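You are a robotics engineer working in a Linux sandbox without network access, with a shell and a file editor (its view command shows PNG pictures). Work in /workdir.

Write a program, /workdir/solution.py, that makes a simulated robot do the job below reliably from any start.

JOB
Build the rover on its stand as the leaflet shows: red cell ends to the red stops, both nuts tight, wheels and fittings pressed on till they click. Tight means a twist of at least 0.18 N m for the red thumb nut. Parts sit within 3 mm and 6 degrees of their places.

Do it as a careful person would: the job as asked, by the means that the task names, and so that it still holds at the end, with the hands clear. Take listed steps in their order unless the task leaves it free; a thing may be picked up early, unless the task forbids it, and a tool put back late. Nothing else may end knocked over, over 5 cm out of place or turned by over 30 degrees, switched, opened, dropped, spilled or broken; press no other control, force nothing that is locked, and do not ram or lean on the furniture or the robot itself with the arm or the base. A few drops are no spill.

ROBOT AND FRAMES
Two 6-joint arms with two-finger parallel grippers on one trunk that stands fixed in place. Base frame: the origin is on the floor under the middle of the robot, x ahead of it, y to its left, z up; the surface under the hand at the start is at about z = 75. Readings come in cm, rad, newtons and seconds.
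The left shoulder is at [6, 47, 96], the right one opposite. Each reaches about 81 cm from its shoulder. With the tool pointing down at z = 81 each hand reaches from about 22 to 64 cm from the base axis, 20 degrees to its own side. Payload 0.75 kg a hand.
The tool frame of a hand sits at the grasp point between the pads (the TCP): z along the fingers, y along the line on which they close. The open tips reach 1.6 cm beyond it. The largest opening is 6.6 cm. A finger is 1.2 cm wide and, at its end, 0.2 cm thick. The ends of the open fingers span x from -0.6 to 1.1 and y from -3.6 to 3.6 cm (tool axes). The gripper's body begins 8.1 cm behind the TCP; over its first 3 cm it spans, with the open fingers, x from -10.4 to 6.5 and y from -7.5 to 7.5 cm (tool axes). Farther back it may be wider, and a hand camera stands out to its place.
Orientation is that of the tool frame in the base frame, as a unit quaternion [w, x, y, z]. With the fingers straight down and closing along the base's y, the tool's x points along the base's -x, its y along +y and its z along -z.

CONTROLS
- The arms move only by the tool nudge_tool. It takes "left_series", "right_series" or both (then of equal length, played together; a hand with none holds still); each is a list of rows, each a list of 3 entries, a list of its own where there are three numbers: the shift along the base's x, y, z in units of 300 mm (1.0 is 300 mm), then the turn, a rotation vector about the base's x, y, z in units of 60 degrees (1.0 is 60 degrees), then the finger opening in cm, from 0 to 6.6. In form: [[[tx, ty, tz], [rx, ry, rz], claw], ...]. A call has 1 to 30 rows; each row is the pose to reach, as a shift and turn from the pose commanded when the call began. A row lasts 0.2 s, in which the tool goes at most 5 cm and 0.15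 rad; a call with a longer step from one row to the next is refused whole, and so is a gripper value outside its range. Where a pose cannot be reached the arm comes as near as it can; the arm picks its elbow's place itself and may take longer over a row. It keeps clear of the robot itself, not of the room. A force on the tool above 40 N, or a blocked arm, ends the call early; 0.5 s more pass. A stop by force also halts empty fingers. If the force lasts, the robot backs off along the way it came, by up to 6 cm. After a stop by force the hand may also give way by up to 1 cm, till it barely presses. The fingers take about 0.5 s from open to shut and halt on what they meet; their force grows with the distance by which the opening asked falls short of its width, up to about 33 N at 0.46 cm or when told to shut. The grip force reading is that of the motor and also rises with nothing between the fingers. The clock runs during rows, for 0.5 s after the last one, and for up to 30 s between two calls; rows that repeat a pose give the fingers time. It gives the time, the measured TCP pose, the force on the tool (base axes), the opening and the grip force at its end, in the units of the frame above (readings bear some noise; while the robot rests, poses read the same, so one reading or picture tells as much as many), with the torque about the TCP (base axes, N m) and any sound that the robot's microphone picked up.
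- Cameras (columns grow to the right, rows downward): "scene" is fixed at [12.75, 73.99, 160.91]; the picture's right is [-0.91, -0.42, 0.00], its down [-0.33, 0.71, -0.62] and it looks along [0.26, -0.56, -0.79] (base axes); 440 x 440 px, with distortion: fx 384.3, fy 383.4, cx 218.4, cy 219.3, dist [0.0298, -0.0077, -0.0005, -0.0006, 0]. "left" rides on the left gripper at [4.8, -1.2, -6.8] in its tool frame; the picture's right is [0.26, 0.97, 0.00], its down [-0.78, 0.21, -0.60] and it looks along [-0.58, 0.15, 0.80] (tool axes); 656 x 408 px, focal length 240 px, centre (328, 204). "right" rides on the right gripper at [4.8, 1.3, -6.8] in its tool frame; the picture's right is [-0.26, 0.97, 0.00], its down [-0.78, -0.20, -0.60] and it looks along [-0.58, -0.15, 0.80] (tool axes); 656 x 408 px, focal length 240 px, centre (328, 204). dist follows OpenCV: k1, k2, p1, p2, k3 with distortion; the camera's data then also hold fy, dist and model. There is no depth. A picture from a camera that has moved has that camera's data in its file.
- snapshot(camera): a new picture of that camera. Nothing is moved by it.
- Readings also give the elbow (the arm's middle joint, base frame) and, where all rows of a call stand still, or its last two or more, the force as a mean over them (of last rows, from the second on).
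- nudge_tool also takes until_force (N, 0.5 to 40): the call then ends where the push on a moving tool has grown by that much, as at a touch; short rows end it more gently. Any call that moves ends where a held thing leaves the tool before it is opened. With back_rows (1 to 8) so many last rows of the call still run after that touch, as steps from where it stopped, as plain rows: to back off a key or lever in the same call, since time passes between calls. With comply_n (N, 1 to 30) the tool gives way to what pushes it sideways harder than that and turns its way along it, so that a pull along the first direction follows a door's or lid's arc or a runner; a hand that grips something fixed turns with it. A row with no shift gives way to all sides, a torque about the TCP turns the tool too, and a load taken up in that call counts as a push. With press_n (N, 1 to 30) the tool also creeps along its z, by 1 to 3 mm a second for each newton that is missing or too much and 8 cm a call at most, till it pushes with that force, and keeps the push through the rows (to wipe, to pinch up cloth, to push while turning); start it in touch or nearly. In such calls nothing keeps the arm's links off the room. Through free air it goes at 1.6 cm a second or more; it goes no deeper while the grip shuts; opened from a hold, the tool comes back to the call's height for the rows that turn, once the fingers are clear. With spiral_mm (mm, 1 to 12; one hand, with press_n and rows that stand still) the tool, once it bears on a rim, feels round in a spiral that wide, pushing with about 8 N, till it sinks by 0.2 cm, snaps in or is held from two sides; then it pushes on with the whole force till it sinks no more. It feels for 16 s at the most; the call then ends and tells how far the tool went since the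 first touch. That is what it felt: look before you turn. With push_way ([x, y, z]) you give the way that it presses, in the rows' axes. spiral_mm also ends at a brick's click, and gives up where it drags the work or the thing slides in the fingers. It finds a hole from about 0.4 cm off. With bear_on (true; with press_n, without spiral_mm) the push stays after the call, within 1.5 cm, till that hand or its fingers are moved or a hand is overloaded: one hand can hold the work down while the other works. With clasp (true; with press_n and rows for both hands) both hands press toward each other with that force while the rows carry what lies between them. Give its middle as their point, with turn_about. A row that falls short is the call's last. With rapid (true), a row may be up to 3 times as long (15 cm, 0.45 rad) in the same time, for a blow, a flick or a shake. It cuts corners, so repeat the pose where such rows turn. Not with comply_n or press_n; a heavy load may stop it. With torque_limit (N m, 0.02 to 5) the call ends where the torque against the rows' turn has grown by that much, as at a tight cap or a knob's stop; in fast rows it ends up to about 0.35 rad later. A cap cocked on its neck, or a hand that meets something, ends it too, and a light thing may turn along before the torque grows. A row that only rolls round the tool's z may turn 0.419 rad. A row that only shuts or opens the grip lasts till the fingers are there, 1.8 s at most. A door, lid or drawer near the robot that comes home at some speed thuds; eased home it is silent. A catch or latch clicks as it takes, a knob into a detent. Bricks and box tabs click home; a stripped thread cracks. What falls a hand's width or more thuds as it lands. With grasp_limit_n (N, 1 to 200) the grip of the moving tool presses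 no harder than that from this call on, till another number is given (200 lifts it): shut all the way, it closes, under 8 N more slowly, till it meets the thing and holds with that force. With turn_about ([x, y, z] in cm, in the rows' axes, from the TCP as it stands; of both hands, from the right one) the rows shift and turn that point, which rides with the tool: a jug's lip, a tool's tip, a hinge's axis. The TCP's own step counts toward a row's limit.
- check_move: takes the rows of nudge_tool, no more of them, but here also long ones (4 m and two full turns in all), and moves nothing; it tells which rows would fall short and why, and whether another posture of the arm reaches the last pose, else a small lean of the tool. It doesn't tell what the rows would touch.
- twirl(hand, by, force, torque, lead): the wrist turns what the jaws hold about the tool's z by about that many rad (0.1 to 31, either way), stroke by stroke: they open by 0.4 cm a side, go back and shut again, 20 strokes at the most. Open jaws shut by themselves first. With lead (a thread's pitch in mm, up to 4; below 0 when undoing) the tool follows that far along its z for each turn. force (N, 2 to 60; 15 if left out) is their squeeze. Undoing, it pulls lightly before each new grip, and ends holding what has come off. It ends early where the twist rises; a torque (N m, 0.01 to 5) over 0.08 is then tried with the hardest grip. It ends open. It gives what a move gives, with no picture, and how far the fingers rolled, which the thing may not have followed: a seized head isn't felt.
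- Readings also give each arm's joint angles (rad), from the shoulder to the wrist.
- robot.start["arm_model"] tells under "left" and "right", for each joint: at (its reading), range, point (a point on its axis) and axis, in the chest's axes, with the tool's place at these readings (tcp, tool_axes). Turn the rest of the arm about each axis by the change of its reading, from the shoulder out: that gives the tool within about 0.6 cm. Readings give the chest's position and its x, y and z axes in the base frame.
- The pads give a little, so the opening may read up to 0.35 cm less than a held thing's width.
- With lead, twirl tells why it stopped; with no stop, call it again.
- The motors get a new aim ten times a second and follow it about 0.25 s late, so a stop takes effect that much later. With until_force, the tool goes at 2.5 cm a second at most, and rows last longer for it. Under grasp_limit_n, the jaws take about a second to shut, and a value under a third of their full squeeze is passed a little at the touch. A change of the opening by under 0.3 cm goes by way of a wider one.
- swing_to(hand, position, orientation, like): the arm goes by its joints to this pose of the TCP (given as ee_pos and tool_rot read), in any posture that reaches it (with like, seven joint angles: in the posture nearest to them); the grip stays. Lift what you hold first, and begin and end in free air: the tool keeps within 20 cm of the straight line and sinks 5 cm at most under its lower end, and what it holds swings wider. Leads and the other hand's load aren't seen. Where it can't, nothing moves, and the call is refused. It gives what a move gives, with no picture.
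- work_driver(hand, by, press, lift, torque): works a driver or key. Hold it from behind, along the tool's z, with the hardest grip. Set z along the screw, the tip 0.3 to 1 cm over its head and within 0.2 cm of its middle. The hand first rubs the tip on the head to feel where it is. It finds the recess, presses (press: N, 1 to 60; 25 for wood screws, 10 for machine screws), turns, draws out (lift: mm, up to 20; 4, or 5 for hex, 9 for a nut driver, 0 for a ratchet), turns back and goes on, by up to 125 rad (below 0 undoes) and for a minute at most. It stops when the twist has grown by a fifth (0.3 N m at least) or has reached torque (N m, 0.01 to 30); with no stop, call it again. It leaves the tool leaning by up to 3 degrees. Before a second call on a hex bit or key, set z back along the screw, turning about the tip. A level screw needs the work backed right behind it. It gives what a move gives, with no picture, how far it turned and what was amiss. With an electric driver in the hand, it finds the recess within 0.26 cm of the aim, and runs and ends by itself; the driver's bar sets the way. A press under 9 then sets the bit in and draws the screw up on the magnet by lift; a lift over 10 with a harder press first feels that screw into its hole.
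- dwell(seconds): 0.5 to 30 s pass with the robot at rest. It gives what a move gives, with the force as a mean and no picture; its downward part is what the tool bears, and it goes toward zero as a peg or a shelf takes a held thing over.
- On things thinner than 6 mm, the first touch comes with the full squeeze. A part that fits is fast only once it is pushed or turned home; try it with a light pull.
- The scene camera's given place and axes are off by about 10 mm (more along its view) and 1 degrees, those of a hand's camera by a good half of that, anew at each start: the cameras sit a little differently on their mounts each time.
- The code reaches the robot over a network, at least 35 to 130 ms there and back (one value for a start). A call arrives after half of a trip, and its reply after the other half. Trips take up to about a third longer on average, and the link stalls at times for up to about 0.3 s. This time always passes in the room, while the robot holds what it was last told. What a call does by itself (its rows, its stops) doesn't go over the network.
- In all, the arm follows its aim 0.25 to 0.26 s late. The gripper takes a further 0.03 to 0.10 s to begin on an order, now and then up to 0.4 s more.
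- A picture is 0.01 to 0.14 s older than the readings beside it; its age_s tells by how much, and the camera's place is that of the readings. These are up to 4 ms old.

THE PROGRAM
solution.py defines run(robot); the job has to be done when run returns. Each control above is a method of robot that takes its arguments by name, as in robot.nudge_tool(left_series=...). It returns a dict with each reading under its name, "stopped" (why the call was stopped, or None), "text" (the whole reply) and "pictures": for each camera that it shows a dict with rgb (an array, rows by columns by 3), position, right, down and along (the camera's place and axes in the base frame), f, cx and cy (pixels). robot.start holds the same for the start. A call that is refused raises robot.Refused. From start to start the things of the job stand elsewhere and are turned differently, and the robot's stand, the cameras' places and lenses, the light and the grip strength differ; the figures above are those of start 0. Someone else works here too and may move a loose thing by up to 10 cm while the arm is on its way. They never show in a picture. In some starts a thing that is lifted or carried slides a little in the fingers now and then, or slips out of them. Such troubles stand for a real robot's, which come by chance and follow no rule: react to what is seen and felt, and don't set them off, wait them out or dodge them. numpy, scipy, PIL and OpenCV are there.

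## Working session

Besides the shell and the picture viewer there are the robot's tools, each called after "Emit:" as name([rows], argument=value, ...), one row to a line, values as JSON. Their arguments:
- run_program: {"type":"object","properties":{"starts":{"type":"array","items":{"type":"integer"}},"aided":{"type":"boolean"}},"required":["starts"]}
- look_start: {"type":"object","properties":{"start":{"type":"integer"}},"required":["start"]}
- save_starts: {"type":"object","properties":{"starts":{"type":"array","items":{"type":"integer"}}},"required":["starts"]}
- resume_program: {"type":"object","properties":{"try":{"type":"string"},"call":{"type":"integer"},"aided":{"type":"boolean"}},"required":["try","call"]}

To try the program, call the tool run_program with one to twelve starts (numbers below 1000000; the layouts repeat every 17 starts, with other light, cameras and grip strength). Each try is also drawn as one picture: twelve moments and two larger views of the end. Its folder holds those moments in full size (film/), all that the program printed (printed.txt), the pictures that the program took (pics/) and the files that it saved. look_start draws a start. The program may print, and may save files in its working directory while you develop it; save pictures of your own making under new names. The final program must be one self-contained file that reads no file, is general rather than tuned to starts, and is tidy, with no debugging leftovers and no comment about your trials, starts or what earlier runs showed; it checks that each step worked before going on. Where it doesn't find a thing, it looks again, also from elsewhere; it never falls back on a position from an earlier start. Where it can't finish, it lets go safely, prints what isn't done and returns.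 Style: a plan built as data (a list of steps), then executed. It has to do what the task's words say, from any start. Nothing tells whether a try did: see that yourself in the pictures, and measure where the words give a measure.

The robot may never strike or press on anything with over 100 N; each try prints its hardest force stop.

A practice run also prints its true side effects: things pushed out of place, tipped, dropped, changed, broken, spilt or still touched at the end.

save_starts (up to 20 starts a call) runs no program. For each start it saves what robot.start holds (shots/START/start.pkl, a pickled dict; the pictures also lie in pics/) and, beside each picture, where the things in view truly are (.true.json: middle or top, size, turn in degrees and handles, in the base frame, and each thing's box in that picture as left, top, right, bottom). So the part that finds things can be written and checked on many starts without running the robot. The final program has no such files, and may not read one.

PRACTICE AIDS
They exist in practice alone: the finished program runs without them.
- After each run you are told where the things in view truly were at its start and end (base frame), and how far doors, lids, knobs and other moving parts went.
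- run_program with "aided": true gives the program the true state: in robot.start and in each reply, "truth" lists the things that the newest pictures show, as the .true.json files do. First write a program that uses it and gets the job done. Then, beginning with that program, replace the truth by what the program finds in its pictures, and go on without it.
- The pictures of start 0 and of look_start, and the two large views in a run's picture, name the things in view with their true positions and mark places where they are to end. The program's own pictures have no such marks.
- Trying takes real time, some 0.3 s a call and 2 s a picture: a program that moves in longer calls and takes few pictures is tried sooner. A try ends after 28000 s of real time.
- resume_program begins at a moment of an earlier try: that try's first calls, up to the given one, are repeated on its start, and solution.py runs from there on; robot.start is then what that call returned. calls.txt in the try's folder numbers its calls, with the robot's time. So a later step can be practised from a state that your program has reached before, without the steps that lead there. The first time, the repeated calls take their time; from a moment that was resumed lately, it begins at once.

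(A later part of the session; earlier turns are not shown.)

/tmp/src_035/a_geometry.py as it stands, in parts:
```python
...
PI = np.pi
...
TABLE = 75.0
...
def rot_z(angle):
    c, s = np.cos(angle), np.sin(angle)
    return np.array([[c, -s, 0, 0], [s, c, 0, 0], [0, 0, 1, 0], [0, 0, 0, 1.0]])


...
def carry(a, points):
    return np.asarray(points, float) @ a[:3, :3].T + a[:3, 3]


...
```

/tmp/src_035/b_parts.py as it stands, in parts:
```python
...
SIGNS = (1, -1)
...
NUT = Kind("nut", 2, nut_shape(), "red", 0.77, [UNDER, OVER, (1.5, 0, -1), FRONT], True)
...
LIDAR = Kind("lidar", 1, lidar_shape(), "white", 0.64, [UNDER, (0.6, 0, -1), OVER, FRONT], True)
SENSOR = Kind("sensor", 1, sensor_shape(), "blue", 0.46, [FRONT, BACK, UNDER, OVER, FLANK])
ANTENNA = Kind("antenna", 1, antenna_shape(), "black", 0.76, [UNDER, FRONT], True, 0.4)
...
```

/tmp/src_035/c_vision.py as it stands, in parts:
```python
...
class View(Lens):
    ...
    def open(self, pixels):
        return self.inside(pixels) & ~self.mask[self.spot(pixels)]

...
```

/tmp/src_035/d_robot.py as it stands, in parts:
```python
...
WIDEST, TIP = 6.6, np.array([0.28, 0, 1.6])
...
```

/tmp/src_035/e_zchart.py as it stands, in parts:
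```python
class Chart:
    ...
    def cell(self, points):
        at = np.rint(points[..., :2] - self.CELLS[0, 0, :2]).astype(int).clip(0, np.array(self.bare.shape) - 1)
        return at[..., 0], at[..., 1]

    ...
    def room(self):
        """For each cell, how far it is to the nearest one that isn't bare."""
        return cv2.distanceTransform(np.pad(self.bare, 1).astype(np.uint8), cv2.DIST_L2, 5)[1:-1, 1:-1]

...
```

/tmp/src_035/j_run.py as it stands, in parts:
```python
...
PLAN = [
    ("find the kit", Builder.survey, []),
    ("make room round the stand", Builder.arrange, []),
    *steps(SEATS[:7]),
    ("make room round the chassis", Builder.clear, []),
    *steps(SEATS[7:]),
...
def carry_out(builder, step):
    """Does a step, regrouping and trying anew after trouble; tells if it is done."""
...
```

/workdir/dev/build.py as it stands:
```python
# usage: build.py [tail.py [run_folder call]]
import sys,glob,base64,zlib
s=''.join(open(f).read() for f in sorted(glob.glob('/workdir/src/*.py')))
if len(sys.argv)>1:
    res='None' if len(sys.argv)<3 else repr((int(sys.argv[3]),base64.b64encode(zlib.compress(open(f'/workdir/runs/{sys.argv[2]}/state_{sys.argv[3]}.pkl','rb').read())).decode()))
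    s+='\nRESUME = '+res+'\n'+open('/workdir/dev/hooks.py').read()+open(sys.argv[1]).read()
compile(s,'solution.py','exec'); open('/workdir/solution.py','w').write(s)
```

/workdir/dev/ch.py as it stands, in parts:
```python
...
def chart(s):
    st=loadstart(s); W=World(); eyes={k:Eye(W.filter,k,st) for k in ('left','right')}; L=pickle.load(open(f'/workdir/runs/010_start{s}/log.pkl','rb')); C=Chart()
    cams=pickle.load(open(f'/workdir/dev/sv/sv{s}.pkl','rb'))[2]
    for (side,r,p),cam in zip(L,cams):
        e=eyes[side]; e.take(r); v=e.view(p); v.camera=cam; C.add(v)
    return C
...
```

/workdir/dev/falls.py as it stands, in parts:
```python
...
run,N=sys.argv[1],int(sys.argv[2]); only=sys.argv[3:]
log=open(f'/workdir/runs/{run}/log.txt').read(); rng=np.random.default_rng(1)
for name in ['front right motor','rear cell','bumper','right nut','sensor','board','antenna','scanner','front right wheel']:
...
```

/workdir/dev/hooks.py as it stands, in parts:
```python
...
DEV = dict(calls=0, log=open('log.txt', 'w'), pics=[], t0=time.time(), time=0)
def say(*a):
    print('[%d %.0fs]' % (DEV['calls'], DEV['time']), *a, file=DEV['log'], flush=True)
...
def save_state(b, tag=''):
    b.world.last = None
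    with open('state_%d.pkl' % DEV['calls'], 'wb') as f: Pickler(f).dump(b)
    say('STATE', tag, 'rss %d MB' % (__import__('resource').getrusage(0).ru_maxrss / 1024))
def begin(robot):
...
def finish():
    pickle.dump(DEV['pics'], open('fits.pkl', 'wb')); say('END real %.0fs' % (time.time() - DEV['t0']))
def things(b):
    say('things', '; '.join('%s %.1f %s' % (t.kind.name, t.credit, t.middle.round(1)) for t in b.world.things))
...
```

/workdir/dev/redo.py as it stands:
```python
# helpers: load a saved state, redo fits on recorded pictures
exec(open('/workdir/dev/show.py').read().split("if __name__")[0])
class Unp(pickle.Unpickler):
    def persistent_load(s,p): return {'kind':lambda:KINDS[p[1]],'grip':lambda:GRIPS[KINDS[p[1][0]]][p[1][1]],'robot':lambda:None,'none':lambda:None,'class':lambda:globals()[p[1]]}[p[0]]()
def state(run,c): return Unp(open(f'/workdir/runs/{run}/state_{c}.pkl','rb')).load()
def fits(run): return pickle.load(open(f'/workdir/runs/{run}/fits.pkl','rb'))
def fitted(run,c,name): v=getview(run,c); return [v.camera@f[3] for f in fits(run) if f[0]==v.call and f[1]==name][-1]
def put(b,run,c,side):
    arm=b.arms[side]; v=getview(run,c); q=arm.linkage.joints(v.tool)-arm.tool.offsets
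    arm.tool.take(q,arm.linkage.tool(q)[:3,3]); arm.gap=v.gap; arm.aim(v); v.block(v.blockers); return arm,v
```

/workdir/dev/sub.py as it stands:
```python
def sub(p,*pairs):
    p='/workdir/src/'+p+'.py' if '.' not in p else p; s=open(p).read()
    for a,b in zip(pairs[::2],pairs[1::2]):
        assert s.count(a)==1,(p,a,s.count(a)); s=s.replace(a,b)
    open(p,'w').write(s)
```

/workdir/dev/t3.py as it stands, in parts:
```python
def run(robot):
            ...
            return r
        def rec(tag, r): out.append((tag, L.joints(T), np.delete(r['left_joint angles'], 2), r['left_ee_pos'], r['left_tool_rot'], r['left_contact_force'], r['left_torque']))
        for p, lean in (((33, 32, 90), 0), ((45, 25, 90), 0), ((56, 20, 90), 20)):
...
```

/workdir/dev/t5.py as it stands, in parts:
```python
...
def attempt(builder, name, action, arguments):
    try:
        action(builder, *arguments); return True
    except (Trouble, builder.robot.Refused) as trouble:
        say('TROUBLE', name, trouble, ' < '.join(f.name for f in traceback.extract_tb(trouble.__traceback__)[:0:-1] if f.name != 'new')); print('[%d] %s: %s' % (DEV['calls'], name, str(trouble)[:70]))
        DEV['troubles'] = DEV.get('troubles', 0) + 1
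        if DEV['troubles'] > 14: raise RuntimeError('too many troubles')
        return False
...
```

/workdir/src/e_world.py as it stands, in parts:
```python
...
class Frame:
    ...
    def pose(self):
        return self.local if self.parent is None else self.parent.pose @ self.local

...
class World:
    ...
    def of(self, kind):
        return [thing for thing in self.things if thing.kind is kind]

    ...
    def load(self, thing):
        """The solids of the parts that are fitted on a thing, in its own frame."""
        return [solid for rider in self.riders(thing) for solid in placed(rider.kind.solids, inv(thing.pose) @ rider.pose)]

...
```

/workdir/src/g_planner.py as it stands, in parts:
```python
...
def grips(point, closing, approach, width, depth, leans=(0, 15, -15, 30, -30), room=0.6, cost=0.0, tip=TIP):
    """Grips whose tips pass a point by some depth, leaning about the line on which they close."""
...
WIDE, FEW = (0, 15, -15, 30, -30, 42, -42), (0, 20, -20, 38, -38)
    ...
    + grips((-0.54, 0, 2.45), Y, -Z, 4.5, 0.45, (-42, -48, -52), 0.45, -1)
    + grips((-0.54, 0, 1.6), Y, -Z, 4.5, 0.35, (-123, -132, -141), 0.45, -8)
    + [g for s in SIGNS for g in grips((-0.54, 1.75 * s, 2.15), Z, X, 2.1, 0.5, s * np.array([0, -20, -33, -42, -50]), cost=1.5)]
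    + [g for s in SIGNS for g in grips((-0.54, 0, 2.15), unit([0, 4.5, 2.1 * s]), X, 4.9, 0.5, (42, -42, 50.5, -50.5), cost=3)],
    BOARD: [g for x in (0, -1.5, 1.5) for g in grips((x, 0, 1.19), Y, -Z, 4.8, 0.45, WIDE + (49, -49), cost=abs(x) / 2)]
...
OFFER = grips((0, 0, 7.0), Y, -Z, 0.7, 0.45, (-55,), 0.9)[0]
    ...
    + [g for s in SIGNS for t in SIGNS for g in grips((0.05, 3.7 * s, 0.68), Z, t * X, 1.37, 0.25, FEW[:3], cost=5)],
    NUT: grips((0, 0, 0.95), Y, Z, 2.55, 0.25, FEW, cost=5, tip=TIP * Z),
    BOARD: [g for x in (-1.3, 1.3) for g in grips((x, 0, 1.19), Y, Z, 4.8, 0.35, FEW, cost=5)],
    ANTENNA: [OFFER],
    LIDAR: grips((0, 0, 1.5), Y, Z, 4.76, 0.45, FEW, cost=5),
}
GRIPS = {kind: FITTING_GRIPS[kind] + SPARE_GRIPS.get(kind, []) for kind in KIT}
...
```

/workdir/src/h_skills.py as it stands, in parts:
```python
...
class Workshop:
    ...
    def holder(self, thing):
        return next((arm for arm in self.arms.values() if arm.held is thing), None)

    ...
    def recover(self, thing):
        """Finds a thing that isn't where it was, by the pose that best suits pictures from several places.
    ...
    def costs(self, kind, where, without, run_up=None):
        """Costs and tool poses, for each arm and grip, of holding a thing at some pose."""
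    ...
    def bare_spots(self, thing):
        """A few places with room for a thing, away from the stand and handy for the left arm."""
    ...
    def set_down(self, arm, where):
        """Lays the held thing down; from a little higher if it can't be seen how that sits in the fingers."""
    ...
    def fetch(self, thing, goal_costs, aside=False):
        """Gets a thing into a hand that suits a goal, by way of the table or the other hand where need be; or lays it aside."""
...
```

```bash
cd /workdir && sed -i 's/^log=open/if os.environ.get("Q"): Workshop.meeting=lambda *a:(5,None); Workshop.relays=lambda s,t,g,a=False:(g*0+np.inf,[None]*len(g))\nlog=open/' dev/falls.py && (Q=1 V=1 timeout 100 python dev/falls.py 035_start58 14 > /tmp/f1.txt 2>&1 & Q=1 V=1 timeout 100 python dev/falls.py 035_start66 14 > /tmp/f2.txt 2>&1; wait); cat /tmp/f1.txt /tmp/f2.txt
```

```text
/workdir/dev/falls.py:5: RuntimeWarning: invalid value encountered in multiply
  if os.environ.get("Q"): Workshop.meeting=lambda *a:(5,None); Workshop.relays=lambda s,t,g,a=False:(g*0+np.inf,[None]*len(g))
front right motor HdddddddddHHdd | HHHHHHHHHHHHHH 4s
rear cell dddddddddddddH | dddddddddddddd 3s
   X bumper 0 [33.4 17.2 75.2] [13.6  0.3 -2.5] pick inf
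   X bumper 0 [20.1 24.2 75.2] [  7.1 -13.2  -2.5] pick inf
bumper ddXddddddddXdd | dHdHddHHdHddHH | HHHHHHHHHHHHHH | HHHHHHHHHHHHHH 3s
   X right nut 2 [25.5 32.  75.2] [-1.  -8.1 -2.5] pick inf
   X right nut 3 [41.1 30.  75.2] [ 0.5  7.7 -2.5] pick inf
   X right nut 3 [26.3 33.7 75.2] [-2.7 -7.2 -2.5] pick inf
   X right nut 3 [32.  50.2 75.2] [-19.3  -2.1  -2.5] pick inf
   X right nut 3 [32.6 39.3 75.2] [-8.5 -1.1 -2.5] pick inf
   X right nut 3 [29.7 46.9 75.2] [-16.   -4.3  -2.5] pick inf
   X right nut 3 [26.7 37.3 75.2] [-6.3 -7.  -2.5] pick inf
right nut dddddddddddddd | HHHHHHHHHHHHHH | dddXdddddddddd | dddXddXXXXdddX 5s
   X sensor 1 [ 51.  -18.9  75.2] [49.1 19.  -2.5] pick inf
   X sensor 1 [37.8  2.8 75.2] [27.8  5.1 -2.5] pick inf
   X sensor 1 [31.5  3.1 75.2] [27.7 -1.1 -2.5] pick inf
   X sensor 1 [ 39.9 -13.1  75.2] [43.7  7.7 -2.5] pick inf
   X sensor 1 [31.3  1.3 75.2] [29.5 -1.3 -2.5] pick inf
   X sensor 1 [ 46.9 -13.7  75.2] [44.1 14.8 -2.5] pick inf
   X sensor 1 [31.3 18.3 75.2] [12.5 -1.8 -2.5] pick inf
   X sensor 1 [ 25.5 -15.5  75.2] [46.5 -6.6 -2.5] pick inf
   X sensor 1 [36.7  7.9 75.2] [22.8  4.  -2.5] pick inf
   X sensor 1 [38.2 18.4 75.2] [12.3  5.1 -2.5] pick inf
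   X sensor 1 [41.7 -6.3 75.2] [36.9  9.3 -2.5] pick inf
   X sensor 1 [29.5  5.5 75.2] [25.4 -3.2 -2.5] pick inf
   X sensor 1 [ 38.1 -14.3  75.2] [44.9  6.  -2.5] pick inf
   X sensor 1 [35.5  2.4 75.2] [28.3  2.9 -2.5] pick inf
   X sensor 3 [31.7  2.7 75.2] [28.2 -0.9 -2.5] pick inf
   X sensor 3 [37.  14.  75.2] [16.7  4.  -2.5] pick inf
   X sensor 3 [37.9  1.5 75.2] [29.2  5.3 -2.5] pick inf
   X sensor 4 [32.7 10.5 75.2] [20.2 -0.2 -2.5] pick inf
   X sensor 4 [44.1 -1.6 75.2] [32.  11.5 -2.5] pick inf
   X sensor 4 [33.4 -4.4 75.2] [35.2  1.  -2.5] pick inf
sensor HddHddHHdHddHH | XXXXXXXXXXXXXX | dddddddddHdddd | XHXHHHHfHHHHHX | HXHHHHHHHXHXHH 7s
   X board 1 [42.5 34.4 75.2] [-3.9  8.9 -2.5] pick inf
board dddddddddddddd | HHHHHHHHHHHHHX 3s
   X antenna 1 [31.7 18.8 75.2] [12.  -1.4 -2.5] pick inf
   X antenna 1 [32.9 16.7 75.2] [14.1 -0.1 -2.5] pick inf
   X antenna 1 [37.9 20.3 75.2] [10.3  4.8 -2.5] pick inf
   X antenna 1 [42.  17.7 75.2] [12.8  8.9 -2.5] pick inf
antenna dddddddddddddd | XHddXddddXddXd 5s
   X scanner 0 [65.6 -2.7 75.2] [32.4 33.2 -2.5] pick inf
   X scanner 1 [ 67.1 -11.   75.2] [40.6 35.  -2.5] pick inf
   X scanner 1 [ 68.6 -11.3  75.2] [40.9 36.5 -2.5] pick inf
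   X scanner 2 [ 73.3 -14.8  75.2] [44.3 41.3 -2.5] pick inf
   X scanner 3 [70.9 -2.1 75.2] [31.6 38.5 -2.5] pick inf
   X scanner 3 [41.5 18.  75.2] [12.5  8.4 -2.5] pick inf
   X scanner 3 [ 62.5 -13.   75.2] [42.8 30.4 -2.5] pick inf
   X scanner 3 [40.8 14.8 75.2] [15.7  7.8 -2.5] pick inf
scanner ddXddHfddfdHdd | ddfdXHdddddXdd | HHHHHHHHHHXHHH | dfHHHXHXXHdXHH 6s
front right wheel dddddddddddddd | HHHHHHHHHHHHHH | HddHdddddHHddH 3s
/workdir/dev/falls.py:5: RuntimeWarning: invalid value encountered in multiply
  if os.environ.get("Q"): Workshop.meeting=lambda *a:(5,None); Workshop.relays=lambda s,t,g,a=False:(g*0+np.inf,[None]*len(g))
front right motor ddddddHdddddHd | dddddddddddddd 4s
rear cell ddddHHdddddddd | ddddHdHddddHHd 3s
   X bumper 3 [46.9 41.7 75.2] [-10.7   0.3  -2.4] pick inf
bumper dddddddddddddd | dHdddHHddHHdHd | HHHHHHHHHHHHHH | HHHHHHHHHHXHHH 3s
   X right nut 1 [47.7 39.9 75.2] [-8.9  1.2 -2.4] pick inf
   X right nut 2 [46.3 41.  75.2] [-10.1  -0.2  -2.4] pick inf
   X right nut 2 [42.4 41.1 75.2] [-10.2  -4.2  -2.4] pick inf
   X right nut 2 [53.4 24.6 75.2] [ 6.3  6.9 -2.4] pick inf
   X right nut 3 [37.8 35.1 75.2] [-4.1 -8.7 -2.5] pick inf
   X right nut 3 [39.3 41.2 75.2] [-10.3  -7.2  -2.5] pick inf
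   X right nut 3 [36.5 24.3 75.2] [ 6.6 -9.9 -2.5] pick inf
   X right nut 3 [34.7 38.3 75.2] [ -7.3 -11.8  -2.5] pick inf
right nut dddddddddddddd | HHHHHHHHXHHHHH | dddddddXXXdddd | dddHddXXdXXddd 27s
   X sensor 0 [47.6 20.3 75.2] [10.6  1.1 -2.4] pick inf
   X sensor 0 [48.8 19.8 75.2] [11.1  2.4 -2.4] pick inf
   X sensor 0 [53.8 28.8 75.2] [ 2.1  7.3 -2.4] pick inf
   X sensor 1 [44.6 15.4 75.2] [15.5 -1.9 -2.5] pick inf
   X sensor 1 [28.2 26.  75.2] [  4.9 -18.2  -2.5] pick inf
   X sensor 1 [22.7 28.6 75.2] [  2.4 -23.8  -2.5] pick inf
   X sensor 1 [36.2 23.7 75.2] [  7.3 -10.3  -2.5] pick inf
   X sensor 1 [44.7 21.6 75.2] [ 9.3 -1.8 -2.4] pick inf
   X sensor 1 [50.2 19.4 75.2] [11.4  3.7 -2.4] pick inf
   X sensor 1 [47.6 20.3 75.2] [10.6  1.2 -2.4] pick inf
   X sensor 1 [24.7 26.4 75.2] [  4.6 -21.8  -2.5] pick inf
   X sensor 1 [31.9 31.4 75.2] [ -0.5 -14.6  -2.5] pick inf
   X sensor 1 [34.3 30.7 75.2] [  0.3 -12.2  -2.5] pick inf
   X sensor 1 [48.3 20.5 75.2] [10.4  1.8 -2.4] pick inf
   X sensor 1 [57.4 20.9 75.2] [10.  11.  -2.4] pick inf
   X sensor 1 [36.  24.6 75.2] [  6.4 -10.5  -2.5] pick inf
   X sensor 1 [35.3 23.9 75.2] [  7.1 -11.1  -2.5] pick inf
   X sensor 2 [35.5 28.  75.2] [  3.  -11.   -2.5] pick inf
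   X sensor 3 [28.6 31.7 75.2] [ -0.7 -17.9  -2.5] pick inf
   X sensor 3 [39.1 25.  75.2] [ 5.9 -7.4 -2.5] pick inf
   X sensor 3 [38.8 27.3 75.2] [ 3.6 -7.7 -2.5] pick inf
   X sensor 3 [35.7 30.  75.2] [  0.9 -10.8  -2.5] pick inf
   X sensor 3 [35.7 24.3 75.2] [  6.7 -10.8  -2.5] pick inf
   X sensor 3 [38.2 27.4 75.2] [ 3.6 -8.3 -2.5] pick inf
   X sensor 3 [31.6 29.8 75.2] [  1.1 -14.9  -2.5] pick inf
   X sensor 3 [34.8 27.4 75.2] [  3.5 -11.6  -2.5] pick inf
   X sensor 3 [44.5 16.6 75.2] [14.3 -2.  -2.5] pick inf
   X sensor 3 [51.5 17.6 75.2] [13.2  5.  -2.4] pick inf
   X sensor 3 [61.  22.3 75.2] [ 8.6 14.6 -2.4] pick inf
   X sensor 3 [35.1 23.9 75.2] [  7.1 -11.4  -2.5] pick inf
   X sensor 4 [31.7 31.7 75.2] [ -0.7 -14.8  -2.5] pick inf
   X sensor 4 [31.8 26.3 75.2] [  4.6 -14.7  -2.5] pick inf
   X sensor 4 [36.7 34.1 75.2] [-3.1 -9.8 -2.5] pick inf
   X sensor 4 [34.1 30.7 75.2] [  0.3 -12.4  -2.5] pick inf
   X sensor 4 [53.4 21.  75.2] [ 9.9  7.  -2.4] pick inf
   X sensor 4 [36.6 33.1 75.2] [-2.2 -9.9 -2.5] pick inf
   X sensor 4 [36.1 28.2 75.2] [  2.8 -10.4  -2.5] pick inf
   X sensor 4 [46.5 18.  75.2] [12.9  0.1 -2.4] pick inf
   X sensor 4 [35.4 28.1 75.2] [  2.8 -11.1  -2.5] pick inf
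sensor dHHHddHXXHHHfX | XXXXXXXXXXXXXX | ddddddddddXddd | XHXXXXXXXXXXXH | XXHXXHHHXXXHXX 8s
   X board 0 [43.5 20.1 75.2] [10.8 -2.9 -2.4] pick inf
   X board 1 [37.2 29.9 75.2] [ 1.1 -9.3 -2.5] pick inf
board ddddddddXddddd | XHHHHHHHHHHHHH 3s
   X antenna 1 [46.2 -4.6 75.2] [35.5 -0.1 -2.5] pick inf
   X antenna 1 [56.  32.5 75.2] [-1.7  9.5 -2.4] pick inf
antenna dddddddddddddd | dHdXddddXddddH 2s
   X scanner 3 [32.5 21.4 75.2] [  9.6 -13.9  -2.5] pick inf
scanner dddddddddddddd | dddddddddddddd | HHHHHHHHHHHHHH | dddddHHddddHXd 3s
front right wheel ddddddddHddddd | HHHHHHHHHHHHHH | dddddddddddddd 4s
```

```bash
cd /workdir && cat > /tmp/e5.py <<'E'
exec(open('dev/sub.py').read())
sub('g_planner',
'''    + grips((-0.54, 0, 1.6), Y, -Z, 4.5, 0.35, (-123, -132, -141), 0.45, -8)
''','''    + grips((-0.54, 0, 1.6), Y, -Z, 4.5, 0.35, (-123, -132, -141), 0.45, -8)
    + grips((0.3, 0, 2.15), Y, -Z, 4.45, 0.3, (42, 50, 58), 0.45, 4)
''',
'''    NUT: grips((0, 0, 0.95), Y, Z, 2.55, 0.25, FEW, cost=5, tip=TIP * Z),
''','''    NUT: grips((0, 0, 0.95), Y, Z, 2.55, 0.25, FEW, cost=5, tip=TIP * Z) + grips((0, 0, 1.1), Y, X, 2.55, 0.3, FEW, cost=5),
    SENSOR: [g for s in SIGNS for g in grips((0.3, 1.32 * s, 2.15), Z, -X, 1.7, 0.45, FEW[:3], cost=5)]
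    + grips((0, 0, 0.75), Y, Z, 1.8, 0.28, FEW[:3], cost=5),
''',
'''    ANTENNA: [OFFER],
    LIDAR: grips((0, 0, 1.5), Y, Z, 4.76, 0.45, FEW, cost=5),
''','''    ANTENNA: [OFFER] + grips((0, 0, 6.0), Y, X, 0.75, 0.15, FEW, 0.8, 5),
    LIDAR: grips((0, 0, 1.5), Y, Z, 4.76, 0.45, FEW, cost=5) + grips((0, 0, 2.2), Y, X, 4.76, 0.45, FEW, cost=5),
''')
E
python /tmp/e5.py; (V=1 timeout 120 python dev/falls.py 035_start58 3 sensor > /tmp/f1.txt 2>&1 & V=1 timeout 120 python dev/falls.py 035_start66 8 antenna nut > /tmp/f2.txt 2>&1; wait); cat /tmp/f1.txt /tmp/f2.txt
```

```text
   X sensor 4 [ 43.8 -10.7  75.2] [41.2 11.6 -2.5] pick inf
   X sensor 4 [38.5 13.  75.2] [17.6  5.6 -2.5] pick inf
sensor rdr | HHH | ddd | HrH | XfX 70s
right nut dddddddd | HHHHHHHH | rHdddddd | ddHHdddd 40s
antenna dddddrdd | rdrrrddd 11s
```

```bash
cd /workdir && ls shots | tr '\n' ' '; python - <<'E'
import pickle
for n in (20,21,22,23,24,25): print(n,pickle.load(open(f'/workdir/shots/{n}/start.pkl','rb'))['left_ee_pos'])
E
cat > dev/t2.py <<'E'
exec(compile(TAIL1,'t1','exec')) if False else None
def attempt(builder, name, action, arguments):
    try:
        action(builder, *arguments); return True
    except (Trouble, builder.robot.Refused) as trouble:
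        say('TROUBLE', name, trouble, ' < '.join(f.name for f in traceback.extract_tb(trouble.__traceback__)[:0:-1] if f.name != 'new')); print('[%d] %s: %s' % (DEV['calls'], name, str(trouble)[:70]))
        DEV['troubles'] = DEV.get('troubles', 0) + 1
        if DEV['troubles'] > 5: raise RuntimeError('too many troubles')
        return False
def lay(b, kind, r):
    t = b.world.of(kind)[0]; rest = kind.rests[r]
    if t.lost: b.recover(t)
    spots = b.bare_spots(t) + [np.array([x, y, TABLE + .2]) for x in (30, 36) for y in (-4, 2, 8) if b.world.chart.room()[b.world.chart.cell(np.array([x, y, 0]))] > 4]
    places = [pose(s) @ rot_z(k * PI / 3) @ pose(-carry(rest, kind.pivot) * [1, 1, 0]) @ rest for s in spots for k in range(1 if kind.round else 6)]
    table = np.array([b.costs(kind, w, t)[0] for w in places])
    arm = b.holder(t) or b.fetch(t, table.min(0))
    k = list(b.arms.values()).index(arm) * len(GRIPS[kind]) + GRIPS[kind].index(arm.grip)
    b.set_down(arm, places[table[:, k].argmin()]); say('LAID', t.middle, t.pose[:3, 2]); print('laid', kind.name, r, DEV['calls'], t.middle)
    t.local = pose((2, 2, 0)) @ t.local; t.lost = True
def run(robot):
    b = begin(robot); x = robot.start['left_ee_pos'][0]
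    kind, r = min(TESTS.items(), key=lambda e: abs(e[0] - x))[1]
    try:
        for step in [PLAN[0], ('over', lay, [kind, r]), ('back', lay, [kind, 2 if kind is SENSOR and 0 else 0])]:
            save_state(b, step[0]); DEV['quiet'] = step is PLAN[0]
            if step[0] == 'back' and kind is SENSOR: step = ('back', lambda b: say('holding', b.fetch(b.world.of(SENSOR)[0], b.costs(SENSOR, pose((36, 25, 90)), None)[0]).side), [])
            if not carry_out(b, step): print('FAILED', step[0]); break
            if step is PLAN[0]: things(b)
        else: print('DONE')
    except Exception:
        say(traceback.format_exc()[-1500:]); print('CRASH', traceback.format_exc()[-200:])
    finish()
E
sed -i 1d dev/t2.py
```

```text
0 1 10 11 12 13 14 15 16 17 18 19 2 20 21 22 23 24 25 26 27 28 29 3 30 31 32 33 4 5 6 7 8 9 20 [32.83, 13.17, 100.96]
21 [32.89, 13.0, 99.39]
22 [32.18, 14.77, 102.98]
23 [34.79, 5.65, 101.66]
24 [37.25, 31.26, 105.53]
25 [45.59, 35.38, 98.89]
```

```bash
cd /workdir && echo "TESTS = {32.83: (BOARD, 1), 32.18: (LIDAR, 2), 34.79: (SENSOR, 1), 37.25: (NUT, 1)}" >> dev/t2.py && python dev/build.py dev/t2.py && (for n in 20 22; do timeout 200 python dev/sim.py $n > /tmp/s$n.txt 2>&1; done & for n in 23 24; do timeout 200 python dev/sim.py $n > /tmp/s$n.txt 2>&1; done; wait); tail -n 8 /tmp/s2[0234].txt
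```

```text
==> /tmp/s20.txt <==
laid board 1 168 [30.  -4.  76.1]
laid board 0 202 [32.  80.  76.1]
DONE
20 sim 306s pics 80 cpu 100s

==> /tmp/s22.txt <==
laid lidar 2 120 [32.  80.  76.9]
laid lidar 0 153 [30.  -4.  76.9]
DONE
22 sim 244s pics 56 cpu 49s

==> /tmp/s23.txt <==
CRASH ; return True
    ~~~~~~^^^^^^^^^^^^^^^^^^^^^
  File "solution.py", line 2793, in lay
    t = b.world.of(kind)[0]; rest = kind.rests[r]
        ~~~~~~~~~~~~~~~~^^^
IndexError: list index out of range

23 sim 354s pics 93 cpu 73s

==> /tmp/s24.txt <==
laid nut 1 53 [29.   2.  75.8]
laid nut 0 87 [29.   2.  75.8]
DONE
24 sim 159s pics 25 cpu 28s
```

Emit:
run_program(starts=[20,22,23,24], aided=true)

```text
start 20: the program ran to its end; ended at 389 s after 171 calls; force stops 0; side effects: none; picture: runs/036_start20/film.png
truly, at the start (base frame, cm): build stand middle [47.5, 15.0, 76.8], turned -90.0 degrees; orange chassis middle [47.4, 51.3, 77.4], turned -90.0 degrees; blue deck middle [50.7, 31.1, 77.7], turned -113.0 degrees; gear motor middle [48.1, -5.7, 76.6], turned -173.0 degrees; gear motor middle [48.1, -14.9, 76.6], turned -173.0 degrees; gear motor middle [42.7, -5.7, 76.6], turned -173.0 degrees; gear motor middle [42.7, -14.9, 76.6], turned -173.0 degrees; teal cell middle [48.1, -23.9, 76.3], turned -161.0 degrees; teal cell middle [42.7, -23.9, 76.3], turned -161.0 degrees; rover wheel middle [55.1, -4.2, 78.4], turned -104.0 degrees; rover wheel middle [55.1, -10.9, 78.4], turned -104.0 degrees; rover wheel middle [55.1, -17.6, 78.4], turned -104.0 degrees; rover wheel middle [55.1, -24.3, 78.4], turned -104.0 degrees; red thumb nut middle [29.2, 26.9, 75.8], turned -142.0 degrees; red thumb nut middle [30.6, 3.6, 75.8], turned 70.0 degrees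; white bumper middle [33.1, 51.3, 76.7], turned -90.0 degrees
truly, at the end (base frame, cm): build stand middle [47.5, 15.0, 76.8], turned -90.0 degrees; orange chassis middle [47.4, 51.3, 77.4], turned -90.0 degrees; blue deck middle [50.7, 31.1, 77.7], turned -113.0 degrees; gear motor middle [48.1, -5.7, 76.6], turned -160.0 degrees; gear motor middle [48.1, -14.9, 76.6], turned -161.0 degrees; gear motor middle [42.7, -5.7, 76.6], turned -160.0 degrees; gear motor middle [42.7, -14.9, 76.6], turned -161.0 degrees; teal cell middle [48.1, -23.9, 76.3], turned -149.0 degrees; teal cell middle [42.7, -23.9, 76.3], turned -149.0 degrees; rover wheel middle [55.1, -4.2, 78.4], turned -101.0 degrees; rover wheel middle [55.1, -10.9, 78.4], turned -101.0 degrees; rover wheel middle [55.1, -17.6, 78.4], turned -101.0 degrees; rover wheel middle [55.1, -24.3, 78.4], turned -101.0 degrees; red thumb nut middle [29.2, 26.9, 75.8], turned -142.0 degrees; red thumb nut middle [30.6, 3.6, 75.8], turned 70.0 degrees; white bumper middle [33.1, 51.3, 76.7], turned -90.0 degrees
[48] over: the board slipped out
[102] over: the sensor isn't where it was
laid board 1 140 [32.06 80.   76.36]
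laid board 0 171 [35.91  8.08 76.17]
DONE

start 22: the program ran to its end; ended at 273 s after 141 calls; force stops 2, the hardest at 41 N; side effects: none; picture: runs/036_start22/film.png
truly, at the start (base frame, cm): build stand middle [51.6, 14.9, 76.8], turned -77.0 degrees; orange chassis middle [52.4, 56.3, 77.4], turned -90.0 degrees; blue deck middle [50.6, 37.4, 77.7], turned 9.0 degrees; gear motor middle [54.5, 0.1, 76.6], turned -174.0 degrees; gear motor middle [54.4, -9.1, 76.6], turned -174.0 degrees; gear motor middle [49.1, 0.2, 76.6], turned -174.0 degrees; gear motor middle [49.0, -9.0, 76.6], turned -174.0 degrees; teal cell middle [54.2, -18.1, 76.3], turned -161.0 degrees; teal cell middle [48.8, -18.0, 76.3], turned -161.0 degrees; rover wheel middle [61.5, 1.4, 78.4], turned -104.0 degrees; rover wheel middle [61.4, -5.3, 78.4], turned -104.0 degrees; rover wheel middle [61.3, -12.0, 78.4], turned -104.0 degrees; rover wheel middle [61.2, -18.7, 78.4], turned -104.0 degrees; red thumb nut middle [38.6, 23.2, 75.8], turned -90.0 degrees; red thumb nut middle [39.4, 9.2, 75.8], turned -174.0 degrees; white bumper middle [31.7, 58.7, 76.4], turned 98.0 degrees
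truly, at the end (base frame, cm): build stand middle [51.6, 14.9, 76.8], turned -77.0 degrees; orange chassis middle [46.5, 82.4, 77.4], turned -73.0 degrees; blue deck middle [50.2, 67.4, 77.7], turned 28.0 degrees; gear motor middle [54.5, 0.1, 76.6], turned -174.0 degrees; gear motor middle [54.4, -9.1, 76.6], turned -174.0 degrees; gear motor middle [49.1, 0.2, 76.6], turned -174.0 degrees; gear motor middle [49.0, -9.0, 76.6], turned -174.0 degrees; teal cell middle [54.2, -18.1, 76.3], turned -161.0 degrees; teal cell middle [48.8, -18.0, 76.3], turned -161.0 degrees; rover wheel middle [61.5, 1.4, 78.4], turned -104.0 degrees; rover wheel middle [61.4, -5.3, 78.4], turned -104.0 degrees; rover wheel middle [61.3, -12.0, 78.4], turned -104.0 degrees; rover wheel middle [61.2, -18.7, 78.4], turned -104.0 degrees; red thumb nut middle [38.6, 23.2, 75.8], turned -90.0 degrees; red thumb nut middle [39.4, 9.2, 75.8], turned -174.0 degrees; white bumper middle [31.6, 58.7, 76.4], turned 101.0 degrees
laid lidar 2 54 [34.94 78.95 77.14]
[80] back: the fingers don't close on the lidar alone
[85] back: a pose is out of reach
[93] regroup: the left arm stopped: stopped in row 11 (left hand): the force on the 
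[101] regroup: the left arm stopped: stopped in row 10 (left hand): the force on the 
laid lidar 0 141 [33.08 20.04 77.28]
DONE

start 23: the program ran to its end; ended at 337 s after 158 calls; force stops 0; side effects: none; picture: runs/036_start23/film.png
truly, at the start (base frame, cm): build stand middle [54.7, 16.4, 76.8], turned -10.0 degrees; orange chassis middle [47.4, 51.3, 77.4], turned -90.0 degrees; blue deck middle [48.3, 37.5, 77.7], turned -90.0 degrees; gear motor middle [48.1, -5.7, 76.6], turned -174.0 degrees; gear motor middle [48.1, -14.9, 76.6], turned -174.0 degrees; gear motor middle [42.7, -5.7, 76.6], turned -174.0 degrees; gear motor middle [42.7, -14.9, 76.6], turned -174.0 degrees; teal cell middle [48.1, -23.9, 76.3], turned -162.0 degrees; teal cell middle [42.7, -23.9, 76.3], turned -162.0 degrees; rover wheel middle [55.1, -4.2, 78.4], turned -104.0 degrees; rover wheel middle [55.1, -10.9, 78.4], turned -104.0 degrees; rover wheel middle [55.1, -17.6, 78.4], turned -104.0 degrees; rover wheel middle [55.1, -24.3, 78.4], turned -104.0 degrees; red thumb nut middle [27.5, 45.4, 75.8], turned 16.0 degrees; red thumb nut middle [32.2, 16.2, 75.8], turned -160.0 degrees; white bumper middle [45.3, 62.0, 76.4], turned 8.0 degrees
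truly, at the end (base frame, cm): build stand middle [54.7, 16.4, 76.8], turned -10.0 degrees; orange chassis middle [47.4, 51.3, 77.4], turned -90.0 degrees; blue deck middle [48.3, 37.5, 77.7], turned -90.0 degrees; gear motor middle [48.1, -5.7, 76.6], turned -174.0 degrees; gear motor middle [48.1, -14.9, 76.6], turned -174.0 degrees; gear motor middle [42.7, -5.7, 76.6], turned -174.0 degrees; gear motor middle [42.7, -14.9, 76.6], turned -174.0 degrees; teal cell middle [48.1, -23.9, 76.3], turned -161.0 degrees; teal cell middle [42.7, -23.9, 76.3], turned -161.0 degrees; rover wheel middle [55.1, -4.2, 78.4], turned -104.0 degrees; rover wheel middle [55.1, -10.9, 78.4], turned -104.0 degrees; rover wheel middle [55.1, -17.6, 78.4], turned -104.0 degrees; rover wheel middle [55.1, -24.3, 78.4], turned -104.0 degrees; red thumb nut middle [27.5, 45.4, 75.8], turned 16.0 degrees; red thumb nut middle [32.2, 16.2, 75.8], turned -160.0 degrees; white bumper middle [45.3, 62.0, 76.4], turned 8.0 degrees
[56] over: the fingers don't close on the sensor alone
[61] over: the right arm stopped: right hand out of reach, approached as far as t
[93] over: the fingers don't close on the sensor alone
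laid sensor 1 142 [32.6  80.08 75.64]
[146] back: no grip takes the sensor to its place
[152] back: no grip takes the sensor to its place
[158] back: no grip takes the sensor to its place
CRASH tion.py", line 2790, in attempt
    if DEV['troubles'] > 5: raise RuntimeError('too many troubles')
                            ^^^^^^^^^^^^^^^^^^^^^^^^^^^^^^^^^^^^^^^
RuntimeError: too many troubles

start 24: the program ran to its end; ended at 108 s after 52 calls; force stops 0; side effects: none; picture: runs/036_start24/film.png
truly, at the start (base frame, cm): build stand middle [33.5, 30.8, 76.8], turned 178.0 degrees; orange chassis middle [47.4, 66.3, 77.4], turned -90.0 degrees; blue deck middle [47.7, 46.5, 77.7], turned 97.0 degrees; gear motor middle [48.1, 9.3, 76.6], turned -174.0 degrees; gear motor middle [48.1, 0.1, 76.6], turned -174.0 degrees; gear motor middle [42.7, 9.3, 76.6], turned -174.0 degrees; gear motor middle [42.7, 0.1, 76.6], turned -174.0 degrees; teal cell middle [48.1, -8.9, 76.3], turned -161.0 degrees; teal cell middle [42.7, -8.9, 76.3], turned -161.0 degrees; rover wheel middle [55.1, 10.8, 78.4], turned -104.0 degrees; rover wheel middle [55.1, 4.1, 78.4], turned -104.0 degrees; rover wheel middle [55.1, -2.6, 78.4], turned -104.0 degrees; rover wheel middle [55.1, -9.3, 78.4], turned -104.0 degrees; red thumb nut middle [28.1, 75.8, 75.8], turned -164.0 degrees; red thumb nut middle [27.2, 57.0, 75.8], turned 170.0 degrees; white bumper middle [35.5, 58.2, 76.7], turned -166.0 degrees
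truly, at the end (base frame, cm): build stand middle [33.5, 30.8, 76.8], turned 178.0 degrees; orange chassis middle [47.4, 66.3, 77.4], turned -90.0 degrees; blue deck middle [47.7, 46.5, 77.7], turned 97.0 degrees; gear motor middle [48.1, 9.3, 76.6], turned -174.0 degrees; gear motor middle [48.1, 0.1, 76.6], turned -174.0 degrees; gear motor middle [42.7, 9.3, 76.6], turned -174.0 degrees; gear motor middle [42.7, 0.1, 76.6], turned -174.0 degrees; teal cell middle [48.1, -8.9, 76.3], turned -161.0 degrees; teal cell middle [42.7, -8.9, 76.3], turned -161.0 degrees; rover wheel middle [55.1, 10.8, 78.4], turned -104.0 degrees; rover wheel middle [55.1, 4.1, 78.4], turned -104.0 degrees; rover wheel middle [55.1, -2.6, 78.4], turned -104.0 degrees; rover wheel middle [55.1, -9.3, 78.4], turned -104.0 degrees; red thumb nut middle [28.1, 75.8, 75.8], turned -164.0 degrees; red thumb nut middle [27.2, 57.0, 75.8], turned 170.0 degrees; white bumper middle [35.5, 58.2, 76.7], turned -166.0 degrees
[22] over: no grip takes the nut to its place
[28] over: no grip takes the nut to its place
[34] over: no grip takes the nut to its place
[40] over: no grip takes the nut to its place
[46] over: no grip takes the nut to its place
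[52] over: no grip takes the nut to its place
CRASH tion.py", line 2790, in attempt
    if DEV['troubles'] > 5: raise RuntimeError('too many troubles')
                            ^^^^^^^^^^^^^^^^^^^^^^^^^^^^^^^^^^^^^^^
RuntimeError: too many troubles
```

```bash
cd /workdir && awk -F'[][ ]' '$2>=22 && $2<=141' runs/036_start22/log.txt | cut -c1-200 | grep -v "weigh\|see \(chassis\|deck\|bumper\|motor\|wheel\|cell\)" | tail -n +2 | head -70
```

```text
[22 54s] STATE over rss 199 MB
[22 54s] route lidar [ 57.13 -26.75  77.16] right grip 6 lean 31 relay the other hand
[24 62s]   see lidar True q1.23 sh1.00 n117 d [-0.22 -0.18 -0.16] [-0.9 -0.6 -0.3]
[26 63s]   see lidar True q1.22 sh1.00 n151 d [-0.    0.02 -0.09] [-0.5 -0.5 -0.3]
[28 65s]   settled [ 0.06 -0.11  0.12] [ 0.1 -0.3 -0. ] F [-4.2 -1.3  1.8]
[32 70s]   settled [0.09 0.04 0.01] [-0.1 -0.6  0.2] F [-0.1 -0.3  0.3]
[33 72s]   jaws right (0,) gap 4.64
[37 81s]   see lidar True q0.73 sh1.00 n202 d [0.12 0.46 0.09] [-6.6  1.7 -5.5]
[37 81s] route lidar [36.92  1.23 93.42] left grip 21 lean 65 relay None
[39 86s]   see lidar True q0.93 sh0.99 n162 d [-0.32  0.01  0.11] [-3.8  1.1  1.6]
[41 88s]   see lidar True q0.79 sh1.00 n194 d [-0.01  0.02  0.03] [-1.2  0.2 -0.6]
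[42 89s]   settled [0.01 0.02 0.13] [ 0.1 -0.3 -0. ] F [-2.7  2.8  0.3]
[43 91s]   settled [-0.04 -0.05  0.  ] [-0.3 -0.1 -0. ] F [-2.2  2.7  1.2]
[44 92s]   jaws left (0,) gap 4.69
[45 93s]   jaws right (5.96,) gap 5.95
[50 111s]   see lidar True q0.86 sh1.00 n236 d [ 0.02 -0.16  0.09] [-0.8  0.7  2.4]
[51 112s]   settled [-0.01  0.01 -0.02] [0.2 0.2 0.3] F [ 0.5 -0.4  1. ]
[52 114s]   bore [ 0.06  0.05 -0.24] [ 0.1 -0.1  0.1] F [-1.1 -0.3  6.1] gap 4.69
[53 116s]   jaws left (5.96,) gap 5.97
[54 118s] LAID [34.94 78.95 77.14] [-0. -0. -1.]
[54 118s] STATE back rss 199 MB
[58 127s] recovered lidar [34.86 78.88 76.95] z [ 0.01 -0.01 -1.  ]
[58 127s] route lidar [34.86 78.88 76.95] left grip 21 lean 19 relay the other hand
[60 131s]   see lidar True q0.95 sh1.00 n174 d [ 0.01  0.   -0.11] [-0.7  0.3 -1.2]
[62 133s]   see lidar True q0.84 sh1.00 n203 d [-0.03 -0.01 -0.07] [-0.2  0.1 -0.3]
[63 134s]   settled [-0.04 -0.07 -0.03] [-0.1  0.  -0. ] F [0.  0.3 0.9]
[64 136s]   settled [-0.1  -0.05  0.02] [0.1 0.1 0.3] F [ 0.4 -1.   1.7]
[65 137s]   jaws left (0,) gap 4.63
[69 147s]   see lidar True q0.97 sh1.00 n243 d [-0.04 -0.1   0.04] [ 1.1 -0.4  2.5]
[69 147s] route lidar [37.09 -1.52 93.96] right grip 11 lean 48 relay None
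[71 152s]   see lidar True q0.90 sh1.00 n140 d [-0.07 -0.05 -0.08] [-0.3  0.9  0.1]
[73 154s]   see lidar True q0.86 sh1.00 n156 d [-0.02  0.01 -0.04] [-0.   0.4  0.1]
[75 156s]   settled [-0.02 -0.04  0.05] [-0.  -0.   0.1] F [ 2.7  1.9 -0.9]
[77 159s]   settled [0.04 0.04 0.1 ] [-0.1 -0.1  0. ] F [-3.  -2.5 -0.1]
[78 164s]   jaws right (0,) gap 5.38
[79 166s]   jaws right (5.96,) gap 6.01
[80 167s] TROUBLE back the fingers don't close on the lidar alone take < hand_over < fetch < lay
[84 180s]    ! nudge_tool None ['the left forearm leant on something, up to 30 N']
[85 180s]   see lidar True q0.44 sh1.00 n236 d [-0.01 -0.    0.01] [-0.1  0.2 -0. ]
[85 180s] TROUBLE back a pose is out of reach postures < line < set_down < lay
[89 189s]   see lidar True q0.82 sh1.00 n241 d [-0.01  0.   -0.03] [0.7 0.6 1. ]
[92 192s]   settled [-0.23 -0.74 -1.4 ] [-1.7  0.9  0.1] F [-2.1 -1.7 15.1]
[93 195s]    ! nudge_tool stopped in row 11 (left hand): the force on the tool passed its limit at 40 N (the readings are from after the stop); the commanded pose is now the measured one ['stops so fa
[93 195s] TROUBLE regroup the left arm stopped: stopped in row 11 (left hand): the force on the tool passed its limit at 40 N (the readings are from after the stop); the commanded pose is now the meas
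[94 196s]    ! nudge_tool None ['stops so far: 1, the hardest at 40 N']
[95 197s]    ! nudge_tool None ['stops so far: 1, the hardest at 40 N']
[96 199s]    ! nudge_tool None ['stops so far: 1, the hardest at 40 N']
[97 199s]   see lidar True q0.69 sh1.00 n226 d [-0.37  0.22 -0.5 ] [ 6.3  5.1 -3.6]
[98 200s]    ! nudge_tool None ['stops so far: 1, the hardest at 40 N']
[99 201s]    ! nudge_tool None ['stops so far: 1, the hardest at 40 N']
[100 202s]    ! nudge_tool None ['stops so far: 1, the hardest at 40 N']
[100 202s]   settled [-0.36 -0.67 -2.04] [-1.9  0.6  0.2] F [-1.7 -2.7 11.8]
[101 205s]    ! nudge_tool stopped in row 10 (left hand): the force on the tool passed its limit at 41 N (the readings are from after the stop); the commanded pose is now the measured one ['stops so f
[101 205s] TROUBLE regroup the left arm stopped: stopped in row 10 (left hand): the force on the tool passed its limit at 41 N (the readings are from after the stop); the commanded pose is now the mea
[102 206s]    ! nudge_tool None ['stops so far: 2, the hardest at 41 N']
[103 207s]    ! nudge_tool None ['stops so far: 2, the hardest at 41 N']
[104 208s]    ! nudge_tool None ['stops so far: 2, the hardest at 41 N']
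[105 208s]   see lidar True q0.65 sh0.99 n223 d [-0.03  0.01  0.  ] [-0.2  0.8 -0.1]
[106 210s]    ! nudge_tool None ['stops so far: 2, the hardest at 41 N']
[107 211s]    ! nudge_tool None ['stops so far: 2, the hardest at 41 N']
[108 211s]    ! nudge_tool None ['stops so far: 2, the hardest at 41 N']
[108 211s]   settled [-0.14 -0.33 -1.19] [-0.8  0.  -0.1] F [-3.9 -2.8  8.5]
[109 214s]    ! nudge_tool None ['stops so far: 2, the hardest at 41 N']
[109 214s]   bore [-0.35 -0.59 -2.42] [-1.9  0.6 -0.2] F [ -7.9 -10.7  36.7] gap 4.65
[110 216s]    ! nudge_tool None ["left hand out of reach, approached as far as the arm can: row 1 (row 1: the arm can't take that pose from this posture; short by 0.0 cm and 0.07 rad)", 'stops so far:
[110 216s]   jaws left (5.96,) gap 5.91
[111 218s]    ! nudge_tool None ['stops so far: 2, the hardest at 41 N']
[112 219s]    ! nudge_tool None ['stops so far: 2, the hardest at 41 N']
[112 219s] route lidar [35.26 79.42 79.31] left grip 23 lean 18 relay the other hand
[113 224s]    ! nudge_tool None ['stops so far: 2, the hardest at 41 N']
```

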